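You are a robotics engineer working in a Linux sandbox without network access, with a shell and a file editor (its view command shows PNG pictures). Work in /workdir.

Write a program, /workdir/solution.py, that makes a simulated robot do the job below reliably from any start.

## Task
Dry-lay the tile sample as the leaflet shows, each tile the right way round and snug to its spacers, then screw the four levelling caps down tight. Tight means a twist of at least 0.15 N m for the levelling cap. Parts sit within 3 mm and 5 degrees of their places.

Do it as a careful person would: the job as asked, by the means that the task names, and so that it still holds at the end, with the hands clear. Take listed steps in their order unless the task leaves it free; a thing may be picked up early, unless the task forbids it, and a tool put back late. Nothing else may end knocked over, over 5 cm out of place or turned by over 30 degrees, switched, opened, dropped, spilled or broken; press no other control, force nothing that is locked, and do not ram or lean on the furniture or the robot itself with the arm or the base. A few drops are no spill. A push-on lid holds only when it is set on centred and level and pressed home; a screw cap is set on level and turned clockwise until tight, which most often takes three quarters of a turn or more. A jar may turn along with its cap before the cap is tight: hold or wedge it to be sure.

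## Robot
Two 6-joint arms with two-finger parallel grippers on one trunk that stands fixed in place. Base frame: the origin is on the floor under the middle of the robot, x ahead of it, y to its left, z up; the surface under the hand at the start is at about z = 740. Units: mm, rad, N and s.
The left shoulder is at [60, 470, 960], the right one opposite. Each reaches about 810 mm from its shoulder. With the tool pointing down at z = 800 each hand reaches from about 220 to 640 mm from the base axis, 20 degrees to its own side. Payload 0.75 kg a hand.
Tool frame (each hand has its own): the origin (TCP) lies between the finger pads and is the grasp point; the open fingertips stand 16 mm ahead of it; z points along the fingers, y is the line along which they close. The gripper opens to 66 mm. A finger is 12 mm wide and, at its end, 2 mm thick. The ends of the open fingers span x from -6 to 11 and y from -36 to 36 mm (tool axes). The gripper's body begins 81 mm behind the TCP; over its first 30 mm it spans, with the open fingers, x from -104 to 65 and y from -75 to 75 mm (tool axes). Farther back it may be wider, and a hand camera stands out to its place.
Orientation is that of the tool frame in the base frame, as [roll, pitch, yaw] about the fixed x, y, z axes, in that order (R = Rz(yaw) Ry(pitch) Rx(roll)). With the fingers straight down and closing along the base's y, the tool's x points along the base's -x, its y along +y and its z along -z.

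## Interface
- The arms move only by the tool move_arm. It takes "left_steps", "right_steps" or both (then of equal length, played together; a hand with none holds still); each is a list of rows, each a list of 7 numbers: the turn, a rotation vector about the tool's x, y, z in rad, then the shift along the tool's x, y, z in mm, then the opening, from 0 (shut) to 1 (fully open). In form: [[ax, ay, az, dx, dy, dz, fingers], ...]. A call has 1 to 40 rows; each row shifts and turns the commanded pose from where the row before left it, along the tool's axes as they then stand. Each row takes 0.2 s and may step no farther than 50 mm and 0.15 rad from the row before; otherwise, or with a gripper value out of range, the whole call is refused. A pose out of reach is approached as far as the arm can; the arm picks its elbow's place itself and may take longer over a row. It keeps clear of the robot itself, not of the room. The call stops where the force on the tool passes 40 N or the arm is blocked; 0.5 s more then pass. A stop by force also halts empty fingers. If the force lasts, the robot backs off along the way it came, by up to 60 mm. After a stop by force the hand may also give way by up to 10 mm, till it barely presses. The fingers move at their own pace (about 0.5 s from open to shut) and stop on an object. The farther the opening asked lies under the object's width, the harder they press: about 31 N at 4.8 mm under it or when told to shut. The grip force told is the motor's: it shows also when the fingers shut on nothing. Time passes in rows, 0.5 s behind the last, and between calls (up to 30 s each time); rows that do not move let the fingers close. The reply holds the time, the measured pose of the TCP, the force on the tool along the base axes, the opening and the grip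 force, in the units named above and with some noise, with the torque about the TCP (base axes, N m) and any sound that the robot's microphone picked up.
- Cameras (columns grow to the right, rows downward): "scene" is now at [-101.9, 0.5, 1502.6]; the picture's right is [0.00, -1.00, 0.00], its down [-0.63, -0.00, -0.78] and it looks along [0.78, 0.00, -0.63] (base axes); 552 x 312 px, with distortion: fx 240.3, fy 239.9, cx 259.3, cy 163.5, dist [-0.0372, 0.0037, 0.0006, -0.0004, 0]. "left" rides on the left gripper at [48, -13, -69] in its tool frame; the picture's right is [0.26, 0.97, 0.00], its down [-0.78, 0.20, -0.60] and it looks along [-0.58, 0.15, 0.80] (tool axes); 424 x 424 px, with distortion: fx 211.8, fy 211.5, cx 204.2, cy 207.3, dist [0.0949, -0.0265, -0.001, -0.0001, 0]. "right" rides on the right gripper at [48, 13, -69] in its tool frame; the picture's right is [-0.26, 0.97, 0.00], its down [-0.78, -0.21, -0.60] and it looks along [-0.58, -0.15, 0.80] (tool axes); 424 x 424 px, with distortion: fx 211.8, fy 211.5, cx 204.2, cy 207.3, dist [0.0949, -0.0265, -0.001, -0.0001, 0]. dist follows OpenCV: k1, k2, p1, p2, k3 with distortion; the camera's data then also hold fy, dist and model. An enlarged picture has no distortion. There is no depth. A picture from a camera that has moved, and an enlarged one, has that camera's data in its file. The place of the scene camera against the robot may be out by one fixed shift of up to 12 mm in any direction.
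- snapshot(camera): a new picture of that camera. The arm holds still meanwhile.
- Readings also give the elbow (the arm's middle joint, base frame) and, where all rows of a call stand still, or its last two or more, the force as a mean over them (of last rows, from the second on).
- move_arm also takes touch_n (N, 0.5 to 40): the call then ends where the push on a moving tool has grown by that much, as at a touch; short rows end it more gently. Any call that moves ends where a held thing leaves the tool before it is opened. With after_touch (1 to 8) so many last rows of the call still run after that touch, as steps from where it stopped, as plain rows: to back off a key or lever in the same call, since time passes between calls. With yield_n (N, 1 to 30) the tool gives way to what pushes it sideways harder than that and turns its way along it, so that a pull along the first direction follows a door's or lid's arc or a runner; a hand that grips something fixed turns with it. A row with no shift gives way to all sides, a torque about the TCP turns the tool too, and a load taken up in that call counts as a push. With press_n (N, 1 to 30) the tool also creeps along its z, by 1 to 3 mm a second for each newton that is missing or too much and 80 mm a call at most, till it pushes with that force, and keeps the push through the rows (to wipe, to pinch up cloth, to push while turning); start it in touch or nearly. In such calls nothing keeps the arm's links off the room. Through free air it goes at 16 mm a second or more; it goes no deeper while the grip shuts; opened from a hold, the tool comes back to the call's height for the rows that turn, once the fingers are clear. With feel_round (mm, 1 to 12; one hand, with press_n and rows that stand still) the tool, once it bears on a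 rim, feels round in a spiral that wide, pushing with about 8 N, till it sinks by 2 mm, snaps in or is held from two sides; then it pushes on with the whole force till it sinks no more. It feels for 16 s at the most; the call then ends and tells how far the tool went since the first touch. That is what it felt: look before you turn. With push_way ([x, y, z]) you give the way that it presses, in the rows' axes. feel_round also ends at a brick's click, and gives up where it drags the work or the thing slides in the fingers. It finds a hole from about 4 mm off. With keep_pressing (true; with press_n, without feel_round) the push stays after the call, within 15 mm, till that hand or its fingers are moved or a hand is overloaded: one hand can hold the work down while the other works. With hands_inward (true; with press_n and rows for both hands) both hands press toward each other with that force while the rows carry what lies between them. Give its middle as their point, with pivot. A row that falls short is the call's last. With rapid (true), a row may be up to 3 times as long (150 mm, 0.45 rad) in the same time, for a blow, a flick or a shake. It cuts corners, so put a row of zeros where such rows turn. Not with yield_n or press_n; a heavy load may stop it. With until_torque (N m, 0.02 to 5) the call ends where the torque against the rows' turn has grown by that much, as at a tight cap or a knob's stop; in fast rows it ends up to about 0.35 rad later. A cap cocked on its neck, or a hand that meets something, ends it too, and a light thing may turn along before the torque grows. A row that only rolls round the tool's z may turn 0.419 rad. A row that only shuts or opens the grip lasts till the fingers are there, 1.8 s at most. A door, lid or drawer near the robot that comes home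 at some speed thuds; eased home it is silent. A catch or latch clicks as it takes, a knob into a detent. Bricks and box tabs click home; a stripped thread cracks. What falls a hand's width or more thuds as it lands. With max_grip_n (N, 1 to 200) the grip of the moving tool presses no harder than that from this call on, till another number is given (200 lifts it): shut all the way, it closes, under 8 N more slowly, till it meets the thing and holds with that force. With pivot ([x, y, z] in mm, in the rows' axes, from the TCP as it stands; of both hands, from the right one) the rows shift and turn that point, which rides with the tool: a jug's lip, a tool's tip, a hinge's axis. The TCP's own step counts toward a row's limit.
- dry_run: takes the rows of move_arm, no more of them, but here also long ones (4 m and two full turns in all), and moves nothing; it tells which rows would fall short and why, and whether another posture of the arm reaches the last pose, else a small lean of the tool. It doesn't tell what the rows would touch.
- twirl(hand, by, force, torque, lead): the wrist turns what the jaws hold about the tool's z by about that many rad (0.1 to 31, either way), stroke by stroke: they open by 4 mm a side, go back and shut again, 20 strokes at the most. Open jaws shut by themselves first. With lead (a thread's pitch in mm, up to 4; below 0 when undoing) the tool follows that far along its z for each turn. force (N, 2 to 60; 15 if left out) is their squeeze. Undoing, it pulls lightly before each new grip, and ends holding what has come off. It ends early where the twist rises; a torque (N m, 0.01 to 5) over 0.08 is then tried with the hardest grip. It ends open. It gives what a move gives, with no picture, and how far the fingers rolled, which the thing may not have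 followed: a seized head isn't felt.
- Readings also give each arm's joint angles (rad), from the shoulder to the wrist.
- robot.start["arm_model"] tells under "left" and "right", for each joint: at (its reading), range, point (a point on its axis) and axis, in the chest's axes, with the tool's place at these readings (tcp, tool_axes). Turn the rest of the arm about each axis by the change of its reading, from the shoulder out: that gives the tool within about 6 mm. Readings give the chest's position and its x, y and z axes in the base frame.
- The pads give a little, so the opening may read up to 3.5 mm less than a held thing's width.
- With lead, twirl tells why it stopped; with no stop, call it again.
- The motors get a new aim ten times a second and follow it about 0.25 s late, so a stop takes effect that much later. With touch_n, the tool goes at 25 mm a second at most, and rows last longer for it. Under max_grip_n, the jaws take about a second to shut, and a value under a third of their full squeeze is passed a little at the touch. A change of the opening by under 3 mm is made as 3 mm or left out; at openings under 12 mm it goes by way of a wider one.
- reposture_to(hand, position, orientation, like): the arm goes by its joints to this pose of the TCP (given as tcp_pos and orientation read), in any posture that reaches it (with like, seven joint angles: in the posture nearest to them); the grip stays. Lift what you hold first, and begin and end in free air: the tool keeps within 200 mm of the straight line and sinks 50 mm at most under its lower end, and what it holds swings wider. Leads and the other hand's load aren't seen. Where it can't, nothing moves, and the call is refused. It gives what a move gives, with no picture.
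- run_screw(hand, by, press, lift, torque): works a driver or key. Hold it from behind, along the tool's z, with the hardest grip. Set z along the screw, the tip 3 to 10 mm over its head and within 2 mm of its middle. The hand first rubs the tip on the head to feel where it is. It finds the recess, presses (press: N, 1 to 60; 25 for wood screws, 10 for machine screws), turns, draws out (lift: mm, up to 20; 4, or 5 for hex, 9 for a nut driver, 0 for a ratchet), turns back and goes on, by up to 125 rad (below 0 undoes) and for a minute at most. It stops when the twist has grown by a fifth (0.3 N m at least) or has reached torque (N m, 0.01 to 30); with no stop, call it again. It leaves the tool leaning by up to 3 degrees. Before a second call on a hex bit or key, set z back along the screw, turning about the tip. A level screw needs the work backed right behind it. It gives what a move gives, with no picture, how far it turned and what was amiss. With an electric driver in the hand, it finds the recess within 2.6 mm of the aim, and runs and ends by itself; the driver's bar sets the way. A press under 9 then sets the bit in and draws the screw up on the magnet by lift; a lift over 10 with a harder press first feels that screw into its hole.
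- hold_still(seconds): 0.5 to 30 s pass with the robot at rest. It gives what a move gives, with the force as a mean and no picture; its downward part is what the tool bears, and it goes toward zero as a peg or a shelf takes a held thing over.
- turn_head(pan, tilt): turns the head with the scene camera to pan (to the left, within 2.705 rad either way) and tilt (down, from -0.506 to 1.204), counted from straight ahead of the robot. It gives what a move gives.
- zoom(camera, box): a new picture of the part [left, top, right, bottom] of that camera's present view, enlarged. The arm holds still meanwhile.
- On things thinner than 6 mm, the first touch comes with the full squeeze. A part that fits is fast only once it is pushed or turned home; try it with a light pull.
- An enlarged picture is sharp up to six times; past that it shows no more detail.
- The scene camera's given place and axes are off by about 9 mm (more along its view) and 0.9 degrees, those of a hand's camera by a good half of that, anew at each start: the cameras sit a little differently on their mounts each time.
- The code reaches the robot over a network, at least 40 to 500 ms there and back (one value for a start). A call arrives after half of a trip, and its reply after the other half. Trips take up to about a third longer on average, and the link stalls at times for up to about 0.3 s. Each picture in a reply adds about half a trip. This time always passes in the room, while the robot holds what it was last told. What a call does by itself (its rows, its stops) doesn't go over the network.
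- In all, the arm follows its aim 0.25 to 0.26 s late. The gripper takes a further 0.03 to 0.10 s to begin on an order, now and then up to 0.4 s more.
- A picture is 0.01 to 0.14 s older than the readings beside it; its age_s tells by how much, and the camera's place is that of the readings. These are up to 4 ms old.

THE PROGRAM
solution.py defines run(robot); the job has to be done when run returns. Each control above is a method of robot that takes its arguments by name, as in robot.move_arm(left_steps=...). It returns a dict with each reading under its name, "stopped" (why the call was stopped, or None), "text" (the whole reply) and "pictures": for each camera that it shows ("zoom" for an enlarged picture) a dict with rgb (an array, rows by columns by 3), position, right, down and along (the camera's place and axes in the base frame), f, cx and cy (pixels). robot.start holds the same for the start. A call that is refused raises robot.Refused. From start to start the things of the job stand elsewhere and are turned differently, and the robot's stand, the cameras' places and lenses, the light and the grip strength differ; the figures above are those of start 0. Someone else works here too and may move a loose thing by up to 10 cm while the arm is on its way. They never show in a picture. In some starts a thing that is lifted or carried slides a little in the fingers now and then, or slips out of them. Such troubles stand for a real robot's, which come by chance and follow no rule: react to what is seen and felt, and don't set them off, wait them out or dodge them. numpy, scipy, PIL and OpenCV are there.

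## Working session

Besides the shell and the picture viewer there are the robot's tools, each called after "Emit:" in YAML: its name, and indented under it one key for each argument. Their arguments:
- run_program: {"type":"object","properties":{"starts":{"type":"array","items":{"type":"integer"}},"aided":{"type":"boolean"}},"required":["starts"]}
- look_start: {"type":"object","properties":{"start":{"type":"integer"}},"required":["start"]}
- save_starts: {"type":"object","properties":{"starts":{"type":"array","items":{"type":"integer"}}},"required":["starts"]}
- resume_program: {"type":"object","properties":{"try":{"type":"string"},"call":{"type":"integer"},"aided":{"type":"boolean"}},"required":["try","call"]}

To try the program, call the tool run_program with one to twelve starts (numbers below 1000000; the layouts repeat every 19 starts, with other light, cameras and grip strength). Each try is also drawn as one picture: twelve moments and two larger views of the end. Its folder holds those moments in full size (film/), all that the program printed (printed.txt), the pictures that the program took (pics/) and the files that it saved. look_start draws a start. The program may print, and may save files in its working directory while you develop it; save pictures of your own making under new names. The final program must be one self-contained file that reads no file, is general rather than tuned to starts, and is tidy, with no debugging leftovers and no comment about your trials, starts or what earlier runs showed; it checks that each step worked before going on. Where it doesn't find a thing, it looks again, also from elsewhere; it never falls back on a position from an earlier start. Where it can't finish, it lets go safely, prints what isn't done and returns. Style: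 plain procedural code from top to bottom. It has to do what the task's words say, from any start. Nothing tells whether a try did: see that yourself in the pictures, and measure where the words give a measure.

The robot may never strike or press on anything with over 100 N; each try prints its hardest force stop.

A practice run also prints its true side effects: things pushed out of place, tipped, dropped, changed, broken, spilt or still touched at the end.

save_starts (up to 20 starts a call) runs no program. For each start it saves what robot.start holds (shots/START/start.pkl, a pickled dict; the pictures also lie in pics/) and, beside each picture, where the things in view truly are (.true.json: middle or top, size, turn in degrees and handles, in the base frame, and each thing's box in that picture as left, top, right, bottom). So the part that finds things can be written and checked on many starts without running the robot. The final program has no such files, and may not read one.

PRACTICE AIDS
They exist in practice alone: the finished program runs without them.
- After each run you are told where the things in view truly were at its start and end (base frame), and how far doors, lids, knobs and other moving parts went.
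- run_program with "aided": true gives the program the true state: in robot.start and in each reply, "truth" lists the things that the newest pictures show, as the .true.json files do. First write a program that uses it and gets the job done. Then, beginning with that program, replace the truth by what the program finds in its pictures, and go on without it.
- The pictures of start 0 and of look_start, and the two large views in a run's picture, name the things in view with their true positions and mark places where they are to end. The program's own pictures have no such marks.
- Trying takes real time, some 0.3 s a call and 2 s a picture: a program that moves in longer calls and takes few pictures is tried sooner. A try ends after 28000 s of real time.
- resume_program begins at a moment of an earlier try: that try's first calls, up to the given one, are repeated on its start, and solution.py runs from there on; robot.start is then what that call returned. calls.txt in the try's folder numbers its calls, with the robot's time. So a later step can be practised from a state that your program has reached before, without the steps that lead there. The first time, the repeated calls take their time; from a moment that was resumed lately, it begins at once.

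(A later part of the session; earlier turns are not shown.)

```bash
cd /workdir && cat src/d_look.py src/e_plan.py
```

```text
# ---------------------------------------------------------------- looking

def box_around(pic, camera, middle, half, aspect):
    """The pixel box of a camera's plain picture that holds a ball about a point."""
    P = apply(inv(camera), middle)
    rows, columns = pic["rgb"].shape[:2]
    high = min(half * pic["f"] / max(P[2], 30.0), rows / 2)
    wide = min(high * aspect, columns / 2)
    u, v = np.clip(project(pic, P), (wide, high), (columns - wide, rows - high))
    return [int(u - wide), int(v - high), int(u + wide), int(v + high)]


def hand_picture(arm, middle=None, half=60.0):
    """A picture of a hand's camera, enlarged about a point if one is given, and the camera's true pose."""
    robot, hand = arm["robot"], arm["hand"]
    in_tool = nudge(arm["model"][6:12]) @ arm["mount"]
    if middle is None:
        pic = robot.snapshot(camera=hand)["pictures"][hand]
    else:
        box = box_around(arm["plain view"], true_pose(arm) @ in_tool, middle, half, 1.0)
        pic = robot.zoom(camera=hand, box=box)["pictures"]["zoom"]
    pic = dict(pic, read=given_camera(pic) @ inv(arm["mount"]), in_tool=in_tool)
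    pic["hidden"] = np.zeros(pic["rgb"].shape[:2], np.uint8)
    for side in (-1, 1):
        P = apply(inv(in_tool), finger_outline(arm["width"], side))
        hull = cv2.convexHull(project(pic, P[P[:, 2] > 8]).clip(-3000, 3000).astype(np.int32))
        cv2.fillConvexPoly(pic["hidden"], hull, 1)
    return pic, true_pose(arm, pic["read"]) @ in_tool


def head_picture(job, middle, half):
    """An enlarged picture of the head camera about a point, and the camera's true pose."""
    robot = job["robot"]
    box = box_around(job["head view"], job["head fix"] @ given_camera(job["head view"]), middle, half, 1.75)
    pic = robot.zoom(camera="scene", box=box)["pictures"]["zoom"]
    return pic, job["head fix"] @ given_camera(pic)


def find_board(job):
    """Finds the board with the head camera, and corrects that camera's pose by it."""
    robot = job["robot"]
    for pan, tilt in ((0.0, 0.82), (0.15, 0.7), (-0.15, 0.95)):
        robot.turn_head(pan=pan, tilt=tilt)
        robot.hold_still(seconds=0.5)
        job["head view"] = robot.snapshot(camera="scene")["pictures"]["scene"]
        job["head fix"] = np.eye(4)
        pic, camera = head_picture(job, (500, 0, FACE_Z), 230)
        for guess in tile_candidates(pic, camera, "centre", (500, 0, FACE_Z), (200, 300), np.arange(-40, 45, 8) * DEG, 3):
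            pic, camera = head_picture(job, guess[:3, 3], 135)
            guess = fit_part(pic, camera, "centre", guess, (10, 10, 5, 0.01, 0.01, 0.1))[0]
            seen, share, _ = fit_part(pic, camera, "centre", guess, (20, 20, 15, 0.03, 0.03, 0.1))
            note("board", seen[:3, 3], yaw_of(seen) / DEG, share)  #DEV
            if share > 0.45:
                ray = seen[:3, 3] - camera[:3, 3]
                job["board"] = flat(*(seen[:2, 3] + 0.6 * ray[:2] / ray[2] * (FACE_Z - seen[2, 3])), FACE_Z, yaw_of(seen))
                job["head fix"] = job["board"] @ inv(seen)
                return
    raise Trouble("the board was not found")


def refit_model(arm):
    """Fits the arm's error model to all its views of the board."""
    def misses(x):
        model = x * MODEL_SPREAD
        in_tool = nudge(model[6:12]) @ arm["mount"]
        return np.concatenate([x] + [
            weight @ difference(board, true_pose(arm, given @ inv(arm["mount"]), model) @ in_tool @ seen)
            for given, seen, board, weight in arm["views"]])

    result = least_squares(misses, arm["model"] / MODEL_SPREAD, loss="soft_l1", f_scale=2.0, max_nfev=15)
    arm["model"] = result.x * MODEL_SPREAD
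    return np.sqrt(np.mean(result.fun[len(MODEL_SPREAD):] ** 2))


def view_board(job, arm, doubt):
    """Measures the board from where the hand is and adds that view to the arm's; doubt is in mm."""
    pic, camera = hand_picture(arm)
    board = job["board"]
    turn = doubt / 250
    guesses = [board]
    if doubt > 4:
        yaws = yaw_of(board) + np.arange(-12, 13, 4) * DEG
        guesses = tile_candidates(pic, camera, "centre", board[:3, 3], (2 * doubt + 10,) * 2, yaws, 2)
    for guess in guesses:
        spread = (doubt, doubt, doubt, turn, turn, turn)
        if doubt > 4:
            middle = MARKS["centre"][norm(MARKS["centre"][:, :2], axis=1) < PITCH]
            guess = fit_marks(pic, camera, guess, middle, spread, (7, 4, 2.5))[0]
        seen, share, covariance = fit_part(pic, camera, "centre", guess, np.multiply(spread, 3), 8 if doubt > 4 else 4)
        note("  view", round(share, 2), difference(board, seen) * [1, 1, 1, 57, 57, 57], np.sqrt(np.diag(covariance)) * [1, 1, 1, 57, 57, 57])  #DEV
        if share > 0.4:
            covariance = covariance + np.diag(np.r_[[0.2] * 3, [0.07 * DEG] * 3] ** 2)
            arm["mounts"].append(inv(arm["read"]) @ given_camera(pic))
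            arm["mount"][:3, 3] = np.median([M[:3, 3] for M in arm["mounts"]], axis=0)
            arm["views"].append((given_camera(pic), inv(camera) @ seen, board, np.linalg.cholesky(inv(covariance)).T))
            return True
    return False


def calibrate(job, arm):
    """Looks at the board from several postures to learn where the hand and its camera truly are."""
    hand, middle = arm["hand"], job["board"][:3, 3]
    toward = bearing(hand, middle)
    fit = np.inf
    postures = ((0, 15, 170), (-45, 10, 150), (45, 10, 150), (0, 35, 130), (-35, 32, 140), (35, 32, 140),
                (0, -5, 190), (-70, 0, 170), (70, 0, 170), (-20, 22, 200), (20, 22, 120), (0, 25, 160))
    for heading, lean, height in postures:
        R = leaning(toward + heading * DEG * SIDE[hand], lean * DEG)
        camera_at = arm["mount"][:3, 3]
        for back in range(60, 260, 10):
            eye = middle + (0, 0, height) - rot_z(toward + 0.6 * heading * DEG * SIDE[hand])[:, 0] * back
            goal = tool_at(eye, R, camera_at)
            if can_reach(arm, goal, 12):
                break
        else:
            continue
        goal[2, 3] = max(goal[2, 3], FACE_Z + 75)
        travel(job, arm, goal, still=4)
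        if view_board(job, arm, (20, 12, 8, 5)[len(arm["views"])] if len(arm["views"]) < 4 else 4):
            fit = refit_model(arm)
        if len(arm["views"]) >= 8 and fit < 1.5:
            break
    note("model", hand, round(fit, 2), arm["model"][:6] / DEG, arm["model"][6:9], arm["model"][9:12] / DEG, arm["model"][12:15], arm["model"][15:] / DEG)  #DEV
    if len(arm["views"]) < 5 or fit > 3:
        raise Trouble("the %s hand's camera could not make out the board" % hand)


def good_fit(kind, share):
    return share > (0.42 if kind == "cap" else 0.68)


def measure(pic, camera, kind, guess, doubt, tilt=0.02):
    """The pose of a part that is expected within some mm of a guess, or None if it is not seen there."""
    spread = (doubt, doubt, 3, tilt, tilt, 0 if kind == "cap" else 0.1)
    M, share, _ = fit_part(pic, camera, kind, guess, spread, doubt + 2)
    if share < (0.55 if kind == "cap" else 0.85):
        if kind == "cap":
            guesses = [guess @ shift(*(doubt * rot_z(k * QUARTER)[:, 0])) for k in range(4)]
        else:
            yaws = yaw_of(guess) + np.arange(-15, 16, 5) * DEG
            guesses = tile_candidates(pic, camera, kind, guess[:3, 3], (doubt + 6,) * 2, yaws, 2)
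        fits = [fit_part(pic, camera, kind, other, spread, 5)[:2] for other in guesses]
        M, share = max(fits + [(M, share)], key=lambda fit: fit[1])
    note("  measure", kind, "share %.2f" % share, difference(guess, M) * [1, 1, 1, 57, 57, 57])  #DEV
    return M if good_fit(kind, share) else None


def look_at(arm, kind, guess, doubt, tilt=0.02):
    """Measures a part with a hand's camera."""
    middle = guess[:3, 3] - (0, 0, CAP_HEIGHT / 2) if kind == "cap" else None
    return measure(*hand_picture(arm, middle, 40 + doubt), kind, guess, doubt, tilt)


def board_in(job, pic, camera, without=None):
    """Where a hand's picture shows the board; the arm's small errors shift it as they shift all else."""
    laid = [moved_marks(inv(job["board"]) @ part["pose"], MARKS[part["kind"]]) for part in job["parts"]
            if part["kind"] != "cap" and part is not without and (part["kind"], part["place"]) in job["passed"]]
    B, hit, cov = fit_marks(pic, camera, job["board"], np.vstack([MARKS["centre"]] + laid),
                            (1.5, 1.5, 1.5, 0.008, 0.008, 0.008), (7, 4, 2.5, 2))
    note("  board", hit.sum(), difference(job["board"], B) * [1, 1, 1, 57, 57, 57], np.sqrt(np.diag(cov))[:3])  #DEV
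    return B


def levelled(M):
    return flat(*M[:3, 3], yaw_of(M))


def height_of(kind):
    return CAP_HEIGHT if kind == "cap" else TILE_THICK


def place_of(job, kind, k):
    """Where the k-th part of a kind belongs."""
    at = (PITCH / 2, PITCH / 2, CAP_HEIGHT) if kind == "cap" else (*HOME[kind], 0)
    return job["board"] @ flat(0, 0, 0, k * QUARTER) @ shift(*at)


def offset_of(place, M):
    """How far a pose is off a place, in the place's axes: x, y and yaw."""
    D = inv(place) @ M
    return np.array([D[0, 3], D[1, 3], yaw_of(D)])


def parts_in(job, pic, camera, middle, half, ground):
    """The tiles and caps that a picture shows about a point, standing on the table or on the board."""
    found = []
    for kind in ("edge", "corner", "cap"):
        level = np.r_[middle[:2], ground + height_of(kind)]
        if kind == "cap":
            guesses = cap_candidates(pic, camera, level, half, 10)
        else:
            guesses = tile_candidates(pic, camera, kind, level, half, np.arange(0, 360, 10) * DEG, 9, 2.0)
        for guess in guesses:
            M, share, _ = fit_part(pic, camera, kind, guess, (6, 6, 0, 0, 0, 0 if kind == "cap" else 0.15))
            on_board = abs(offset_of(job["board"], M)[:2]).max() < BOARD_HALF
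            if (0.3 if kind == "cap" else 0.6) < share < (0.5 if kind == "cap" else 0.85) and on_board == (ground > TABLE_Z): note("  cand", kind, M[:3, 3], round(yaw_of(M) / DEG, 1), round(share, 2))  #DEV
            if good_fit(kind, share) and on_board == (ground > TABLE_Z):
                found.append({"kind": kind, "pose": M, "share": share, "place": None})
    return found


def part_at(job, kind, k):
    return next((part for part in job["parts"] if part["kind"] == kind and part["place"] == k), None)


def note_places(job):
    """Notes for each place the tile that lies in it, or by it and turned so that it can be slid in."""
    pairs = []
    for part, k in itertools.product(job["parts"], range(4)):
        if part["kind"] != "cap" and part["pose"][2, 3] > FACE_Z - 5:
            x, y, yaw = offset_of(place_of(job, part["kind"], k), part["pose"])
            if abs(yaw) < 30 * DEG and x > -6 and (y > -6 or part["kind"] == "edge"):
                pairs.append((np.hypot(x, y), part, k))
    for _, part, k in sorted(pairs, key=lambda pair: pair[0]):
        if part_at(job, part["kind"], k) is None:
            part["place"] = k


def caps_on_posts(job, pic, camera):
    """The caps that a picture shows on the posts, each at its height."""
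    caps = []
    for k in range(4):
        fits = [fit_part(pic, camera, "cap", shift(0, 0, height) @ place_of(job, "cap", k), (0.3, 0.3, 4, 0, 0, 0), 3)[:2]
                for height in (0, THREAD_START / 2, THREAD_START, POST_TOP)]
        M, share = max(fits, key=lambda fit: fit[1])
        if share > 0.25: note("  post", k, "share %.2f height %.2f" % (share, cap_gap(M)))  #DEV
        if good_fit("cap", share):
            caps.append({"kind": "cap", "pose": M, "share": 1 + share, "place": k})
    return caps


def cap_gap(M):
    """How high a cap's foot is over the tiles."""
    return M[2, 3] - CAP_HEIGHT - FACE_Z


def survey(job):
    """Clears the head camera's view and finds all parts anew."""
    for arm in job["arms"].values():
        park(job, arm)
    job["robot"].hold_still(seconds=0.5)
    centre = job["board"][:3, 3]
    pic, camera = head_picture(job, centre, 140)
    seen, share, _ = fit_part(pic, camera, "centre", job["board"], (2, 2, 2, 0.005, 0.005, 0.005), 4)
    note("  head board", "share %.2f" % share, difference(job["board"], seen) * [1, 1, 1, 57, 57, 57])  #DEV
    if share > 0.4:
        camera = job["board"] @ inv(seen) @ camera
    found = caps_on_posts(job, pic, camera) + parts_in(job, pic, camera, centre, (BOARD_HALF, BOARD_HALF), BOARD_Z)
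    for side in (-1, 1):
        middle = centre + (20, side * 280, -10)
        found += parts_in(job, *head_picture(job, middle, 185), middle, (290, 300), TABLE_Z)
    job["parts"] = []
    for part in sorted(found, key=lambda part: -part["share"]):
        if all(norm(part["pose"][:2, 3] - other["pose"][:2, 3]) > (30 if "cap" in (part["kind"], other["kind"]) else 45)
               for other in job["parts"]):
            job["parts"].append(part)
    note_places(job)
    note("survey", "".join(sorted(p["kind"][:2] if p["kind"] != "edge" else "E" for p in job["parts"])).replace("ca", "K").replace("co", "C"), "min share %.2f" % min(p["share"] for p in job["parts"] if p["kind"] != "cap"), *["%s%d(%.1f %.1f %.1f)" % (p["kind"][0], p["place"], *(offset_of(place_of(job, p["kind"], p["place"]), p["pose"]) * [1, 1, 57.3])) for p in sorted(job["parts"], key=lambda p: (p["kind"] != "edge", p["place"] or 0)) if p["place"] is not None and p["kind"] != "cap"])  #DEV


# ---------------------------------------------------------------- planning

GRIP = np.array([4.4, 0.0, 9.0])
LOW_TIP, HIGH_TIP = TIP + (TIP_HALF_WIDTH, 0, 0), TIP - (TIP_HALF_WIDTH, 0, 0)
LEANS = (6, 15, 23, 30, 35, 40)
RELAY_COST, SWING_COST = 20.0, 1.0
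OPEN_TO_TAKE = {"edge": FULL_OPEN, "corner": FULL_OPEN, "cap": 54.0}
OPEN_TO_LEAVE = {"edge": 63.0, "corner": 63.0, "cap": 46.0}


def grip_of(kind, turn, lean, along, raised):
    """A part's pose in the tool's frame when it is held by its sides."""
    G = tool_at(along * rot_z(turn)[:, 0], leaning(turn, lean), GRIP)
    G[2, 3] += (9.5 if kind == "cap" else 3.5) + raised - height_of(kind) - apply(G, [LOW_TIP, HIGH_TIP])[:, 2].min()
    return inv(G)


def grips_for(kind):
    """All grips on a part, each with its cost."""
    if kind == "cap":
        choices = [0], LEANS + (45, 50), (0, -4), (0, 6)
    else:
        choices = range(4), LEANS, (0, -16, 16), (0, 4)
    return [(8 * (lean / 40) ** 4 + min(abs(along), 4) + 1.5 * raised, grip_of(kind, k * QUARTER, lean * DEG, along, raised))
            for k, lean, along, raised in itertools.product(*choices)]


def strain(arm, G):
    """How awkward a tool pose is for an arm; infinite where it is out of reach."""
    if not can_reach(arm, G):
        return np.inf
    q = joints_to_read(arm, G) / DEG
    return (max(0, q[1] - 60) / 3 + 2 * max(0, q[1] - 66) + max(0, 40 - q[2]) / 4
            + (q[3] / 50) ** 2 + max(0, abs(q[4] - 62) - 30) / 5 + (q[5] / 90) ** 2)


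def hand_cost(job, arm, G, opening, prisms):
    """The strain of a tool pose, and more where the hand has little room or comes near the leaflet behind the board."""
    cost = strain(arm, G)
    if cost < np.inf:
        balls = moved_balls(G, hand_balls(arm["hand"], opening))
        room = clearance(balls, prisms)
        cost += np.inf if room < 2 else 3 * max(0, 6 - room)
        cost += max(0, (balls[:, 0] + balls[:, 3]).max() - job["board"][0, 3] - BOARD_HALF - 10) / 3
    return cost


def around(job, part, M):
    """What stands in the way of a part at pose M."""
    return obstacles(job, part, M[2, 3] - height_of(part["kind"]))


def way_to_hold(job, arm, part, M, grip, opening):
    """The cost of holding a part at M with a grip, and the part's pose; a cap may be held from any side."""
    poses = [M] if part["kind"] != "cap" else [
        flat(*M[:3, 3], bearing(arm["hand"], M[:3, 3]) + turn * DEG) for turn in range(-90, 91, 15)]
    prisms = around(job, part, M)
    return min(((hand_cost(job, arm, P @ inv(grip), opening, prisms), P) for P in poses), key=lambda way: way[0])


def landings(job, kind, k):
    """Free poses on the board from which a tile can be slid to its place, cheapest first."""
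    place = place_of(job, kind, k)
    prisms = obstacles(job, above=BOARD_Z)
    if kind == "corner":
        outs = (4.5, 8, 11, 15, 20, 26, 33, 40, 46)
        offsets = [(x, y, yaw, 0.6 * np.hypot(x, y) + 1.5 * abs(yaw))
                   for x, y, yaw in itertools.product(outs, outs, (0, -8, 8, -16, 16, -24, 24))]
    else:
        offsets = [(x, side * y, -side * yaw, 0.35 * np.hypot(x, y) + 6 * (y > 12) + SWING_COST * (yaw - 6)) for x, y, yaw, side in itertools.product(
            (11, 13, 15, 18, 21, 26, 33, 40, 46), range(9, 100, 6), (6, 11, 16, 21), (-1, 1))]
    found = []
    for x, y, yaw, cost in offsets:
        M = place @ flat(x, y, 0, yaw * DEG)
        balls = moved_balls(M, part_balls(kind))
        if clearance(balls, prisms) > 2.9 and balls[:, 0].max() < job["board"][0, 3] + BOARD_HALF + 4:
            found.append((cost, M))
    return sorted(found, key=lambda landing: landing[0])


def tile_endings(job, kind, k):
    """The good ways to set a tile down by its place: cost, arm, grip and pose."""
    prisms = obstacles(job, above=BOARD_Z)
    spots = landings(job, kind, k)
    endings = []
    for arm in job["arms"].values():
        for grip_cost, grip in grips_for(kind):
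            best, to_tool = (np.inf, None), inv(grip)
            for cost, M in spots:
                if cost > best[0]:
                    break
                best = min(best, (cost + hand_cost(job, arm, M @ to_tool, OPEN_TO_LEAVE[kind], prisms), M), key=lambda way: way[0])
            if best[0] < np.inf:
                endings.append((grip_cost + best[0], arm, grip, best[1]))
    return sorted(endings, key=lambda ending: ending[0])


def stroke_for(job, arm, cap, top, grip):
    """The widest range of headings, from high to low, through which a hand can turn a cap; with its cost."""
    prisms = obstacles(job, cap)
    prisms = prisms[np.hypot(prisms[:, 0] - top[0], prisms[:, 1] - top[1]) > CAP_RADIUS]
    headings = bearing(arm["hand"], top) + np.arange(60, -61, -5) * DEG
    costs = [hand_cost(job, arm, flat(*top, heading) @ inv(grip), OPEN_TO_LEAVE["cap"], prisms) for heading in headings]
    return min(((np.mean(costs[i:j + 1]) + 1200 / (5 * (j - i)), headings[i], headings[j])
                for i in range(len(headings)) for j in range(i + 4, min(i + 19, len(headings)))), key=lambda stroke: stroke[0])


def cap_endings(job, k, cap=None):
    """The good ways to put a cap on a post: cost, arm, grip and pose."""
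    top = place_of(job, "cap", k)[:3, 3]
    endings = []
    for arm in job["arms"].values():
        for grip_cost, grip in grips_for("cap"):
            cost, first, last = stroke_for(job, arm, cap, top, grip)
            if cost < np.inf:
                endings.append((grip_cost + cost, arm, grip, flat(*top, (first + last) / 2)))
    return sorted(endings, key=lambda ending: ending[0])


def free_spots(job, part):
    """Places on the table with room for a part, nearest to it first."""
    board = job["board"]
    prisms = obstacles(job, part, TABLE_Z)
    spots = [apply(board, (x, y, TABLE_Z + height_of(part["kind"]) - FACE_Z))
             for x in range(-170, 101, 30) for y in range(-360, 361, 30)]
    need = FLANGE_RADIUS + 12 if part["kind"] == "cap" else TILE_HALF + 8
    spots = [spot for spot in spots if distances(np.r_[spot, 0][None], prisms)[0].min() > need]
    return sorted(spots, key=lambda spot: norm(spot - part["pose"][:3, 3]))


def takings(job, part):
    """The ways to take a part where it lies, cheapest first: cost, arm, grip and pose."""
    ways = []
    for arm in job["arms"].values():
        for grip_cost, grip in grips_for(part["kind"]):
            cost, M = way_to_hold(job, arm, part, part["pose"], grip, OPEN_TO_TAKE[part["kind"]])
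            if cost < np.inf:
                ways.append((grip_cost + cost, arm, grip, M))
    return sorted(ways, key=lambda way: way[0])


def plan_relay(job, part, endings):
    """The cheapest move that lays a part on the table so that one of the endings can take it from there."""
    kind, best = part["kind"], (np.inf,)
    firsts = takings(job, part)
    good = 0
    for spot in free_spots(job, part) if firsts else []:
        before = best[0]
        prisms = around(job, part, shift(*spot))
        for yaw in [0] if kind == "cap" else np.arange(0, 360, 15) * DEG + yaw_of(job["board"]):
            M = flat(*spot, yaw)
            if clearance(moved_balls(M, part_balls(kind)), prisms) < 8:
                continue
            then = min(cost + 1.5 * way_to_hold(job, arm, part, M, grip, OPEN_TO_TAKE[kind] + 4)[0] for cost, arm, grip, _ in endings)
            for cost, arm, grip, start in firsts:
                if then + cost >= best[0]:
                    break
                more, goal = way_to_hold(job, arm, part, M, grip, OPEN_TO_TAKE[kind])
                if then + cost + more < best[0]:
                    best = (then + cost + more, part, arm, grip, start, goal)
        good += before < np.inf
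        if good > 8:
            break
    return best


def plan_move(job, kind, k):
    """The next move that brings a loose part to place k: part, arm, grip, its pose now and after; and whether it arrives."""
    loose = [part for part in job["parts"] if part["kind"] == kind and part["place"] is None]
    endings = cap_endings(job, k) if kind == "cap" else tile_endings(job, kind, k)
    if not loose or not endings:
        raise Trouble("no loose %s was found" % kind if endings else "its place is out of reach")
    best = (np.inf,)
    for part in loose:
        for cost, arm, grip, goal in endings:
            more, start = way_to_hold(job, arm, part, part["pose"], grip, OPEN_TO_TAKE[kind])
            if cost + more < best[0]:
                best = (cost + more, part, arm, grip, start, goal)
    arrives = True
    if best[0] > endings[0][0] + RELAY_COST + 10:
        endings = [ending for ending in endings if ending[0] < endings[0][0] + 15][:8]
        hands = {ending[1]["hand"] for ending in endings}
        for part in sorted(loose, key=lambda part: min(norm(part["pose"][:3, 3] - shoulder(hand)) for hand in hands)):
            relay = plan_relay(job, part, endings)
            if relay[0] + RELAY_COST < best[0]:
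                best, arrives = (relay[0] + RELAY_COST, *relay[1:]), False
            if best[0] < endings[0][0] + RELAY_COST + 20:
                break
    if best[0] == np.inf:
        raise Trouble("no %s lies where a hand can take it" % kind)
    note("plan", kind, k, "cost %.1f of %.1f" % (best[0], endings[0][0]), best[2]["hand"], "arrives" if arrives else "relay", best[4][:2, 3])  #DEV
    return (*best[1:], arrives)


def press_cost(job, arm, G, opening, prisms):
    """Like the hand's cost; but a nearly stretched arm also controls its pressing badly."""
    stretch = norm(wrist_of(G) - arm["model"][12:15] - shoulder(arm["hand"]))
    return hand_cost(job, arm, G, opening, prisms) + max(0, stretch - 550) / 3


def rim_margin(grip, opening):
    """How far the pressing fingertips are inside the tile's rim."""
    return TILE_HALF - abs(apply(inv(grip), [LOW_TIP + (0, side * (opening / 2 + 1), 0) for side in (-1, 1)])[:, :2]).max()


def plan_press(job, tile, path):
    """How to press two fingertips on a tile so as to slide it along as much of a path as can be: arm, opening, grip."""
    prisms = obstacles(job, tile, FACE_Z)
    M, choices = path[0], []
    for arm, lean, turn, opening, along, aside in itertools.product(
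            job["arms"].values(), (23, 30, 35, 39, 42), (0, -10, 10, -20, 20, -30, 30), (56, 50, 43, 36, 28, 20), (0, -8, -16), (0, -6, 6, -12, 12)):
        heading = bearing(arm["hand"], M[:3, 3]) + turn * DEG
        grip = inv(tool_at(M[:3, 3] + rot_z(heading) @ (along, aside, 0), leaning(heading, lean * DEG), LOW_TIP)) @ M
        if rim_margin(grip, opening) > 4.5:
            cost = ((lean - 32) / 8) ** 2 + abs(turn) / 6 + abs(50 - opening) / 2 + np.hypot(along, aside) / 1.5
            choices.append((cost, arm, opening, grip))
            choices[-1] += ((lean, turn, opening, along, aside),)  #DEV
    best = (np.inf,)
    for cost, arm, opening, grip, *info in sorted(choices, key=lambda choice: choice[0]):
        worst = 0
        for done, P in enumerate(path):
            worst = max(worst, press_cost(job, arm, P @ inv(grip), opening, prisms))
            if cost + worst >= best[0]:
                break
            left = len(path) - 1 - done
            total = cost + worst + (15 + 7 * left) * (left > 0)
            if done >= min(2, len(path) - 1) and total < best[0]:
                best = (total, arm, opening, grip)
                chosen = info, left  #DEV
    if best[0] == np.inf:
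        raise Trouble("no hand can reach the tile to slide it")
    note("press plan", best[1]["hand"], chosen, "cost %.1f" % best[0])  #DEV
    return best[1:]
```

```bash
cd /workdir && cat src/f_carry.py src/g_slide.py
```

```text
# ---------------------------------------------------------------- taking and leaving parts

def holds(arm, kind):
    """Whether the shut fingers stand as wide as the part."""
    return arm["opening"] == 0 and -3.5 < arm["width"] - 2 * (CAP_RADIUS if kind == "cap" else TILE_HALF) < 1.5


def work_with(job, arm):
    for other in job["arms"].values():
        if other is not arm:
            park(job, other)


def rise(arm, height):
    """Lifts the hand straight up, by at least about that much."""
    goal = shift(0, 0, height) @ true_pose(arm)
    go_to(arm, goal, 8, still=1)
    if miss_of(arm, goal)[2] > 4:
        settle(arm, goal, 8, 4, 4 * DEG, tries=3)


def take(job, arm, part, grip, start):
    """Looks at a part from above, takes it and lifts it."""
    kind = part["kind"]
    work_with(job, arm)
    arm["opening"] = OPEN_TO_TAKE[kind]
    travel(job, arm, shift(0, 0, 45) @ start @ inv(grip), still=3)
    seen = look_at(arm, kind, start, 5)
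    if seen is None or norm(seen[:2, 3] - start[:2, 3]) > 9 or abs(offset_of(start, seen)[2]) > 8 * DEG:
        raise Trouble("the %s is no longer where it was seen" % kind)
    part["pose"] = levelled(seen)
    G = part["pose"] @ inv(grip)
    above = shift(0, 0, height_of(kind) + 2) @ G
    go_to(arm, above, 8)
    settle(arm, above, 1.2, 3.0, 1.2 * DEG)
    go_to(arm, G, 5)
    if abs(miss_of(arm, G)[2]) > 6:
        raise Trouble("the fingers did not get down beside the %s" % kind)
    settle(arm, G, 1.5, 1.2, 1.2 * DEG, tries=4)
    set_fingers(arm, 0, 4)
    if not holds(arm, kind):
        raise Trouble("the fingers missed the %s" % kind)
    part["in_tool"] = inv(true_pose(arm)) @ part["pose"]
    part["in_tool"][1, 3] = 0
    part["from"], part["grip"], part["place"], arm["held"] = part["pose"], grip, None, part
    rise(arm, 18)


def check_hold(arm, pic, camera):
    """Measures how the held part sits in the fingers now."""
    part = arm["held"]
    seen = measure(pic, camera, part["kind"], true_pose(arm) @ part["in_tool"], 4, 0.06)
    if not holds(arm, part["kind"]):
        raise Trouble("the %s slipped out of the fingers" % part["kind"])
    if seen is not None:
        part["in_tool"] = inv(true_pose(arm)) @ seen
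    return seen is not None


def let_go(job, arm, pose_left):
    """Opens the fingers a little and lifts them off the part."""
    part = arm["held"]
    set_fingers(arm, OPEN_TO_LEAVE[part["kind"]], 2)
    part["pose"], arm["held"] = pose_left, None
    rise(arm, height_of(part["kind"]) + 10)


def put_down(job, arm, grip, goal):
    """Sets the held part down at a pose on the board or the table."""
    part = arm["held"]
    kind, ground = part["kind"], goal[2, 3] - height_of(part["kind"])
    G = goal @ inv(grip)
    balls = np.vstack([moved_balls(G, hand_balls(arm["hand"], FULL_OPEN)), moved_balls(goal, part_balls(kind))])
    lift = shift(0, 0, max(14, rise_needed(balls, around(job, part, goal), 7, 6)))
    travel(job, arm, lift @ G, still=3)
    pic, camera = hand_picture(arm, (true_pose(arm) @ part["in_tool"])[:3, 3] - (0, 0, 14) if kind == "cap" else None, 45)
    check_hold(arm, pic, camera)
    held = levelled(G @ part["in_tool"])
    G = goal @ inv(flat(*held[:3, 3], yaw_of(goal)) if kind == "cap" else held) @ G
    G[2, 3] += max(-2.0, ground + 0.5 - apply(G, [LOW_TIP, HIGH_TIP])[:, 2].min())
    settle(arm, lift @ G, 1.2, 3.0, 0.7 * DEG)
    if follow(arm, straight(true_pose(arm), G, 4), 2, np.zeros(6)) or miss_of(arm, G)[2] < -6:
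        raise Trouble("the %s did not get down" % kind)
    settle(arm, G, 3.0, 2.6, 1.5 * DEG, tries=2)
    let_go(job, arm, flat(*(true_pose(arm) @ part["in_tool"])[:2, 3], goal[2, 3], yaw_of(goal)))


# ---------------------------------------------------------------- sliding a tile home

PRESS_N, DRAG_N, FRICTION_RADIUS = 14.0, 6.3, 34.0
SPACER_TIP_X = 10.0 - TILE_HALF
ENTRY_TILT = 6 * DEG


def exert(arm, G, wrench, still=1):
    """Commands a true pose in which the fingertips exert a wrench."""
    q = joints_to_read(arm, G)
    torques = jacobian(arm["hand"], q, LOW_TIP).T @ wrench
    if send(arm, [aim_for(arm, q + lead(arm, q, arm["way"]) + torques / STIFFNESS)], still):
        raise Trouble("the %s arm was stopped: %s" % (arm["hand"], arm["reply"]["stopped"]))


def set_ways(arm, G, onward):
    """Notes which way each joint has to turn from pose G onward."""
    dq = joints_to_read(arm, onward) - joints_to_read(arm, G)
    arm["way"] = np.where(abs(dq) > 0.04 * DEG, np.sign(dq), arm["way"])


def drag(arm, hold, goal, step=2.0):
    """Drags the pressed tile towards a pose till it is there or stuck.

    Away from its shoulder the arm is stiff and is led by position; across that it is soft and is led by force.
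    """
    to_tool = inv(hold["grip"])
    now = true_pose(arm) @ hold["grip"]
    origin, yaw = now[:2, 3].copy(), yaw_of(now)
    length, turn = norm(goal[:2, 3] - origin), wrap(yaw_of(goal) - yaw)
    along = (goal[:2, 3] - origin) / length
    across = np.array([-along[1], along[0]])
    stiff, soft = rot_z(bearing(arm["hand"], origin))[:2, :2].T
    J = jacobian(arm["hand"], joints_for(arm["hand"], arm["read"]), LOW_TIP)[:3]
    spring = inv(J / STIFFNESS @ J.T)[:2, :2]
    ahead = stuck = 0
    for _ in range(int(2 * length / step) + 14):
        done = (now[:2, 3] - origin) @ along
        if done > length - 0.8 or stuck > 9:
            break
        ahead = min(max(ahead, done) + step, done + 4, length)
        xy = origin + along * ahead
        turn_due = np.clip(wrap(yaw + turn * min(1, 1.4 * ahead / length) - yaw_of(now)), -2.5 * DEG, 2.5 * DEG)
        way = np.r_[along + across * np.clip((xy - now[:2, 3]) @ across / 6, -0.6, 0.6), FRICTION_RADIUS * turn_due / 2.5]
        force = hold["friction"] * way / norm(way)
        target = flat(*xy, hold["z"], yaw_of(now) + 0.5 * turn_due)
        set_ways(arm, target @ to_tool, flat(*(xy + 2 * along), hold["z"], yaw_of(now) + turn_due) @ to_tool)
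        hold["wrench"] = np.r_[force[:2] + hold["pull"] * stiff, -PRESS_N, 0, 0, FRICTION_RADIUS * force[2]]
        exert(arm, target @ to_tool, hold["wrench"])
        before, now = now, true_pose(arm) @ hold["grip"]
        miss = xy - now[:2, 3]
        hold["pull"] = np.clip(hold["pull"] + np.clip(0.6 * (stiff @ spring @ stiff) * (miss @ stiff), -3, 3), -14, 18)
        hold["friction"] = np.clip(hold["friction"] + np.clip(0.16 * (miss @ soft), -1, 1) * np.clip(2 * along @ soft, -1, 1), 4, 12)
        stuck = stuck + 1 if norm(now[:2, 3] - before[:2, 3]) < 0.3 else 0
        if TRACE: B = rot_z(bearing(arm["hand"], now[:3, 3])).T; note("     at", offset_of(hold["place"], now) * [1, 1, 57.3], "pull %.1f fr %.1f" % (hold["pull"], hold["friction"]), "F", B @ arm["reply"][arm["hand"] + "_force"], "M %.0f" % hold["wrench"][5])  #DEV
    if stuck:
        hold["pull"] *= 0.5
    hold["friction"] = min(hold["friction"], DRAG_N + 1)


def snugness(offset):
    """Under 1 where a tile is as snug as it should be."""
    return max(norm(offset[:2]) / 1.2, abs(offset[2]) / (1.6 * DEG))


def edge_goal(offset):
    """Where to drag an edge tile next. It gets between its two spacer tips a little turned, one front corner first."""
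    x, y, yaw = offset
    side = -np.sign(yaw) if abs(yaw) > 2 * DEG else np.sign(y) or 1
    first, second = apply(flat(x, y, 0, yaw), [(-TILE_HALF, way * side * TILE_HALF, 0) for way in (-1, 1)])
    depth, gap = SPACER_TIP_X - first[0], side * first[1] + TILE_HALF
    lead_of_first = (second[0] - first[0]) * (1 - gap / (2 * TILE_HALF))
    if depth > 1.5 and -2.5 < gap < 25:
        if gap < 2 or SPACER_TIP_X - second[0] > 1.5:
            return np.array([-3.0, -side * min(1.5, abs(yaw) / DEG), 0])
        deeper = min(lead_of_first + 1.5, 8) - depth
        return np.array([x - deeper, y - side * (gap + 2.5), -side * max(min(abs(yaw), 10 * DEG), ENTRY_TILT)])
    if depth > -2 and not 3 < gap < 50:
        return np.array([x + depth + 5, y, yaw])
    if gap > 56 or gap < -25:
        return np.array([max(17 + TILE_HALF * np.sin(abs(yaw)), min(x, 24)), np.sign(y) * (45 if gap > 0 else 15), yaw])
    if abs(yaw) < 3.5 * DEG:
        return np.array([x + 12 if x < 20 else 16, side * 10, -side * ENTRY_TILT])
    if not 3 < gap < 15 or depth < -9:
        return np.array([16, side * 10, -side * ENTRY_TILT])
    return np.array([x + depth - 6, y - side * (gap - 7), -side * ENTRY_TILT])


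def corner_goal(offset):
    """Where to drag a corner tile next. It has to come in clear of its neighbours, and square."""
    x, y, yaw = offset
    clear = 3 + TILE_HALF * abs(np.sin(yaw))
    if min(x, y) < clear - 4 and max(x, y) > 8:
        return np.array([max(x + 1, clear + 2), max(y + 1, clear + 2), 0])
    if max(x, y) > 16:
        return np.array([clear + 3, clear + 3, 0])
    if abs(yaw) > 1.4 * DEG:
        return np.array([x + 7, y + 7, 0]) if max(x, y) < 7 else np.array([2, 2, 0])
    left = np.maximum([x, y], 0.05)
    return np.r_[np.minimum([x, y], 0) - 2.5 * left / norm(left) - 0.6, 0]


def next_goal(kind, offset, farthest):
    step = (edge_goal if kind == "edge" else corner_goal)(offset) - offset
    return offset + step * min(1, farthest / norm(step[:2]))


def lies_aside(kind, offset):
    return kind == "edge" and abs(offset[1]) > 15


def path_ahead(kind, offset):
    """The offsets that a tile is to pass under one press: till it is in front of its place, or from there till it is in."""
    path, aside = [offset], lies_aside(kind, offset)
    while len(path) < 24 and (lies_aside(kind, path[-1] * 1.3) if aside else norm(path[-1][:2]) > 9):
        path.append(next_goal(kind, path[-1], 6))
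    return path if aside else path + [path[-1] * (0.7, 0, 0.7), np.zeros(3)]


def slide_home(job, tile):
    """Presses two fingertips on a tile that lies by its place and slides it in, looking after each stretch."""
    kind, home = tile["kind"], place_of(job, tile["kind"], tile["place"])
    path = path_ahead(kind, offset_of(home, tile["pose"]))
    arm, opening, grip = plan_press(job, tile, [home @ flat(x, y, 0, yaw) for x, y, yaw in path])
    prisms = obstacles(job, tile, FACE_Z)
    work_with(job, arm)
    arm["opening"] = opening
    travel(job, arm, shift(0, 0, 14) @ tile["pose"] @ inv(grip), still=3)
    seen = look_at(arm, kind, tile["pose"], 5)
    if seen is None or norm(seen[:2, 3] - tile["pose"][:2, 3]) > 7 or abs(offset_of(tile["pose"], seen)[2]) > 6 * DEG:
        raise Trouble("the tile does not lie as expected")
    tile["pose"] = levelled(seen)
    G = tile["pose"] @ inv(grip)
    settle(arm, shift(0, 0, 8) @ G, 1.5, 4.0, 1.0 * DEG, tries=4)
    follow(arm, straight(true_pose(arm), G, 3), 1, np.zeros(6))
    hold = {"pull": 0.0, "friction": DRAG_N, "z": seen[2, 3], "wrench": np.array([0, 0, -PRESS_N, 0, 0, 0])}
    exert(arm, true_pose(arm), hold["wrench"])
    for _ in range(14):
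        pic, camera = hand_picture(arm)
        seen = measure(pic, camera, kind, tile["pose"], 4)
        if seen is None:
            break
        tile["pose"] = flat(*seen[:2, 3], hold["z"], yaw_of(seen))
        place = board_in(job, pic, camera, tile) @ inv(job["board"]) @ home
        offset = offset_of(place, seen)
        hold["grip"] = inv(true_pose(arm)) @ tile["pose"]
        hold["place"] = place  #DEV
        margin = rim_margin(hold["grip"], opening)
        x, y, yaw = next_goal(kind, offset, 14 if norm(offset[:2]) < 35 else 25)
        goal = flat(*apply(place, (x, y, 0))[:2], hold["z"], yaw_of(place) + yaw)
        G = goal @ inv(hold["grip"])
        room = clearance(moved_balls(G, hand_balls(arm["hand"], opening)), prisms)
        note("  slide", kind, tile["place"], offset * [1, 1, 57.3], "slip", difference(grip, hold["grip"])[[0, 1, 5]] * [1, 1, 57.3], "rim %.0f room %.0f" % (margin, room), "t %.0f" % arm["reply"]["clock"], np.array([x, y, yaw * 57.3]) if snugness(offset) >= 0.7 else "snug")  #DEV
        if snugness(offset) < 0.7 or margin < 2.5 or room < -1 or not can_reach(arm, G):
            break
        if opening < 40 and lies_aside(kind, path[0]) and not lies_aside(kind, offset):
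            break
        drag(arm, hold, goal)
        tile["pose"] = levelled(true_pose(arm) @ hold["grip"])
    G = true_pose(arm)
    for share in (0.5, 0.0):
        exert(arm, G, share * hold["wrench"] * (0.6, 0.6, 1, 0, 0, 0), 0)
    rise(arm, 14)
```

```bash
cd /workdir && cat src/h_cap.py src/z_main.py dev/devhead.py dev/r1.py build.sh dev/v.sh dev/callat.sh
```

```text
# ---------------------------------------------------------------- putting a cap on and screwing it down

TIGHT_NM, SEAT_PUSH = 0.36, np.array([0, 0, -3.0, 0, 0, 0])


def put_on_post(job, arm, grip, goal):
    """Lowers the held cap over a post till it rests on the thread, starts it there and lets go."""
    cap = arm["held"]
    travel(job, arm, shift(0, 0, POST_TOP + 8) @ goal @ inv(grip), still=3)
    for aside in ((0, 0), (0, 0), (1.5, 0), (-1.5, 0), (0, 1.5), (0, -1.5)):
        check_hold(arm, *hand_picture(arm, apply(true_pose(arm) @ cap["in_tool"], (0, 0, -CAP_HEIGHT / 2)), 45))
        seat = apply(board_in(job, *hand_picture(arm)) @ inv(job["board"]), goal[:3, 3]) + (*aside, 0)
        mouth = apply(cap["in_tool"], (0, 0, -CAP_HEIGHT))

        def tool_for(gap, turn=0.0):
            return flat(seat[0], seat[1], seat[2] + gap, yaw_of(goal) + turn) @ inv(cap["in_tool"])

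        def gap_now():
            return apply(true_pose(arm), mouth)[2] + CAP_HEIGHT - seat[2]

        if not can_reach(arm, tool_for(THREAD_START)):
            raise Trouble("the cap has turned too far in the fingers")
        settle(arm, tool_for(POST_TOP + 3.5), 0.6, 1.8, 1.0 * DEG, mouth)
        follow(arm, [tool_for(POST_TOP - down) for down in range(-2, 10, 2)], 2, np.zeros(6))
        note("  post gap %.1f" % gap_now(), apply(true_pose(arm), mouth)[:2] - seat[:2])  #DEV
        if gap_now() < POST_TOP - 4:
            follow(arm, [tool_for(gap) for gap in np.arange(POST_TOP - 10, THREAD_START - 4, -2)], 2, SEAT_PUSH)
            note("  post gap %.1f" % gap_now(), apply(true_pose(arm), mouth)[:2] - seat[:2])  #DEV
            if gap_now() < THREAD_START + 2.5:
                turns = [turn for turn in np.arange(-5, -31, -5) * DEG if can_reach(arm, tool_for(THREAD_START, turn))]
                follow(arm, [tool_for(THREAD_START - 2, turn) for turn in turns], 1, SEAT_PUSH)
                return let_go(job, arm, shift(0, 0, THREAD_START) @ goal)
        go_to(arm, tool_for(POST_TOP + 8), 5, still=3)
    raise Trouble("the cap did not go on to its post")


def twist_of(arm):
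    """The torque with which the cap holds against a clockwise turn."""
    return arm["reply"][arm["hand"] + "_ft_torque"][2]


def screw_down(job, cap):
    """Turns a cap that sits on its post clockwise, stroke by stroke, till it is tight on two grips in a row."""
    gap = max(0.0, cap_gap(cap["pose"]))
    _, arm, grip, _ = cap_endings(job, cap["place"], cap)[0]
    _, first, last = stroke_for(job, arm, cap, place_of(job, "cap", cap["place"])[:3, 3], grip)
    note("screw", cap["place"], arm["hand"], "gap %.1f stroke %.0f" % (gap, (first - last) / DEG), "lean %.0f" % (np.arccos(-grip[2, 2]) / DEG))  #DEV
    work_with(job, arm)
    arm["opening"] = OPEN_TO_LEAVE["cap"]
    start = flat(*cap["pose"][:3, 3], (first + last) / 2)
    travel(job, arm, shift(0, 0, 26) @ start @ inv(grip), still=3)
    seen = look_at(arm, "cap", start, 3, 0.005)
    if seen is None or norm(seen[:3, 3] - start[:3, 3]) > 6:
        raise Trouble("the cap does not sit on its post")
    seat = seen[:3, 3] - (0, 0, gap)
    to_go, turned, stops = gap / THREAD_PITCH * 2 * np.pi, 0.0, 0

    def tool_for(heading):
        return flat(*seat + (0, 0, max(0.0, gap - turned / (2 * np.pi) * THREAD_PITCH)), heading) @ inv(grip)

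    heading = yaw_of(start)
    go_to(arm, tool_for(heading), 6)
    while stops < 2 and turned < to_go + 2 * np.pi:
        back = np.linspace(heading, first, 2 + int((first - heading) / (8 * DEG)))[1:]
        follow(arm, [tool_for(h) for h in back], 1, np.zeros(6))
        settle(arm, tool_for(first), 2.2, 1.8, 2 * DEG, tries=3)
        set_fingers(arm, 0, 1)
        if not holds(arm, "cap"):
            raise Trouble("the fingers did not get hold of the cap")
        heading, twist = first, 0.0
        if turned + first - last < to_go - 150 * DEG:
            follow(arm, [tool_for(h) for h in np.linspace(first, last, 2 + int((first - last) / (8 * DEG)))[1:]], 1, SEAT_PUSH)
            heading, twist = last, twist_of(arm)
        while heading > last + 1.5 * DEG and twist < TIGHT_NM:
            heading -= (5 if twist < 0.17 else 2) * DEG
            follow(arm, [tool_for(heading)], 1, SEAT_PUSH)
            twist = twist_of(arm)
            if TRACE: note("      %.0f %.2f" % ((first - heading) / DEG, twist))  #DEV
        turned += first - heading
        stops = stops + 1 if twist >= TIGHT_NM and (stops == 0 or first - heading < 20 * DEG) else int(twist >= TIGHT_NM)
        note("  stroke %.0f turned %.0f twist %.2f width %.1f" % ((first - heading) / DEG, turned / DEG, twist, arm["width"]), miss_of(arm, tool_for(heading))[:3])  #DEV
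        set_fingers(arm, OPEN_TO_LEAVE["cap"], 1)
    rise(arm, CAP_HEIGHT)
    if stops < 2:
        raise Trouble("the cap did not get tight")
    job["tight"].add(cap["place"])


# ---------------------------------------------------------------- the job

KINDS = ("edge", "corner", "cap")
ATTEMPTS, LOOSEST = 10, 1.9


def places(job):
    """All places in the leaflet's order; of each kind the far ones first."""
    return [(kind, k) for kind in KINDS
            for k in sorted(range(4), key=lambda k: -round((place_of(job, kind, k)[0, 3] - job["board"][0, 3]) / 25))]


def is_done(job, kind, k):
    """Whether the last survey shows a place done; a tile that has passed once is judged more leniently."""
    part = part_at(job, kind, k)
    if part is None:
        return False
    if kind == "cap":
        return k in job["tight"] and cap_gap(part["pose"]) < 1.5
    slack = LOOSEST if (kind, k) in job["passed"] else min(LOOSEST, 0.85 + 0.15 * job["attempts"][kind, k])
    return snugness(offset_of(place_of(job, kind, k), part["pose"])) < slack


def work_on(job, kind, k):
    part = part_at(job, kind, k)
    if part is None:
        part, arm, grip, start, goal, arrives = plan_move(job, kind, k)
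        take(job, arm, part, grip, start)
        (put_on_post if arrives and kind == "cap" else put_down)(job, arm, grip, goal)
        if not arrives:
            return
        part["place"] = k
        save_job(job, "down_%s%d_%d" % (kind, k, job["attempts"][kind, k]))  #DEV
    (screw_down if kind == "cap" else slide_home)(job, part)


def free_hands(job):
    """After a mishap: puts back what is still held, opens the fingers and lifts them."""
    for arm in job["arms"].values():
        part = arm["held"]
        if part is not None and holds(arm, part["kind"]):
            rise(arm, 15)
            put_down(job, arm, part["grip"], part["from"])
        elif true_pose(arm)[2, 3] < FACE_Z + 100:
            arm["held"] = None
            set_fingers(arm, max(arm["opening"], arm["width"] + 8))
            rise(arm, 35)


def set_up(job):
    for arm in job["arms"].values():
        follow(arm, swing(arm["hand"], arm["read"], pose(leaning(0.0, 0.0), (310, -470 * SIDE[arm["hand"]], 960))))
    find_board(job)
    survey(job)
    for arm in job["arms"].values():
        calibrate(job, arm)
        park(job, arm)


def lay_sample(job):
    while True:
        survey(job)
        save_job(job, "cycle%d" % sum(job["attempts"].values()))  #DEV
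        job["passed"] = {place for place in places(job) if is_done(job, *place)}
        place = next((place for place in places(job) if place not in job["passed"]), None)
        if place is None or job["attempts"][place] >= ATTEMPTS or place[0] == STOP_AT:
            return
        job["attempts"][place] += 1
        note("WORK", place, job["attempts"][place])  #DEV
        try:
            work_on(job, *place)
        except Trouble as trouble:
            print("%s %d: %s" % (*place, trouble))
            free_hands(job)


def run(robot):
    job = {"robot": robot, "arms": {hand: new_arm(robot, hand) for hand in SIDE}, "parts": [],
           "attempts": collections.Counter(), "passed": set(), "tight": set()}
    set_up(job)
    lay_sample(job)
    print("passed", sorted(job["passed"]), dict(job["attempts"]))

import pickle, os, time
np.set_printoptions(precision=2, suppress=True, linewidth=220)
def note(*a): print(*a)
LOG = []
def save_job(job, name):
    d = {k: v for k, v in job.items() if k not in ("robot", "arms")}
    d["arms"] = {h: {k: v for k, v in a.items() if k != "robot"} for h, a in job["arms"].items()}
    pickle.dump(d, open(name + ".pkl", "wb"))
    pickle.dump(LOG, open("log.pkl", "wb"))
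    print("saved", name, "at clock", max(a["reply"]["clock"] for a in job["arms"].values()))
def load_job(robot, path):
    job = pickle.load(open(path, "rb")); job["robot"] = robot
    for a in job["arms"].values(): a["robot"] = robot
    return job
_take_reply = take_reply
def take_reply(arm, reply):
    LOG.append((arm["hand"], arm["aim"].copy(), {k: v for k, v in reply.items() if k not in ("pictures", "truth")}))
    return _take_reply(arm, reply)
def state(arm, tag=""):
    r = arm["reply"]; h = arm["hand"]; M = true_pose(arm)
    print(tag, "t", r["clock"], "tip", apply(M, TIP), "F", np.array(r[h + "_force"]), "T", np.array(r[h + "_ft_torque"]), "w", r[h + "_grip_width"], r[h + "_finger_force"])
TRACE, STOP_AT = False, None
TRACE, STOP_AT = True, "corner"
ATTEMPTS = 5
def run(robot):
    job = load_job(robot, "/workdir/runs/022_start0/cycle1.pkl")
    job.update(attempts=collections.Counter())
    lay_sample(job)
    print("\n" * 3000)
#!/bin/bash
# build.sh [main.py] : dev build
cd /workdir; cat src/[a-z]_*.py dev/devhead.py $1 > solution.py; python3 -c "import ast;ast.parse(open('solution.py').read())"
#!/bin/bash
# v.sh run [pattern] : the main lines of a run's print
f=$(ls -d /workdir/runs/$1*|head -1)/printed.txt
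grep -E "^(WORK|survey|press|plan|screw|stopped|edge|corner|cap|passed|Trace|.*Error)|  slide|  post gap${2:+|$2}" $f | cut -c1-${W:-170}
#!/bin/bash
# callat.sh run name : the call number at which a pickle was saved
d=$(ls -d /workdir/runs/$1*|head -1); t=$(grep "saved $2 at" $d/printed.txt | tail -1 | awk '{print $NF}')
grep -A6 " $t s " $d/calls.txt | head -8
```

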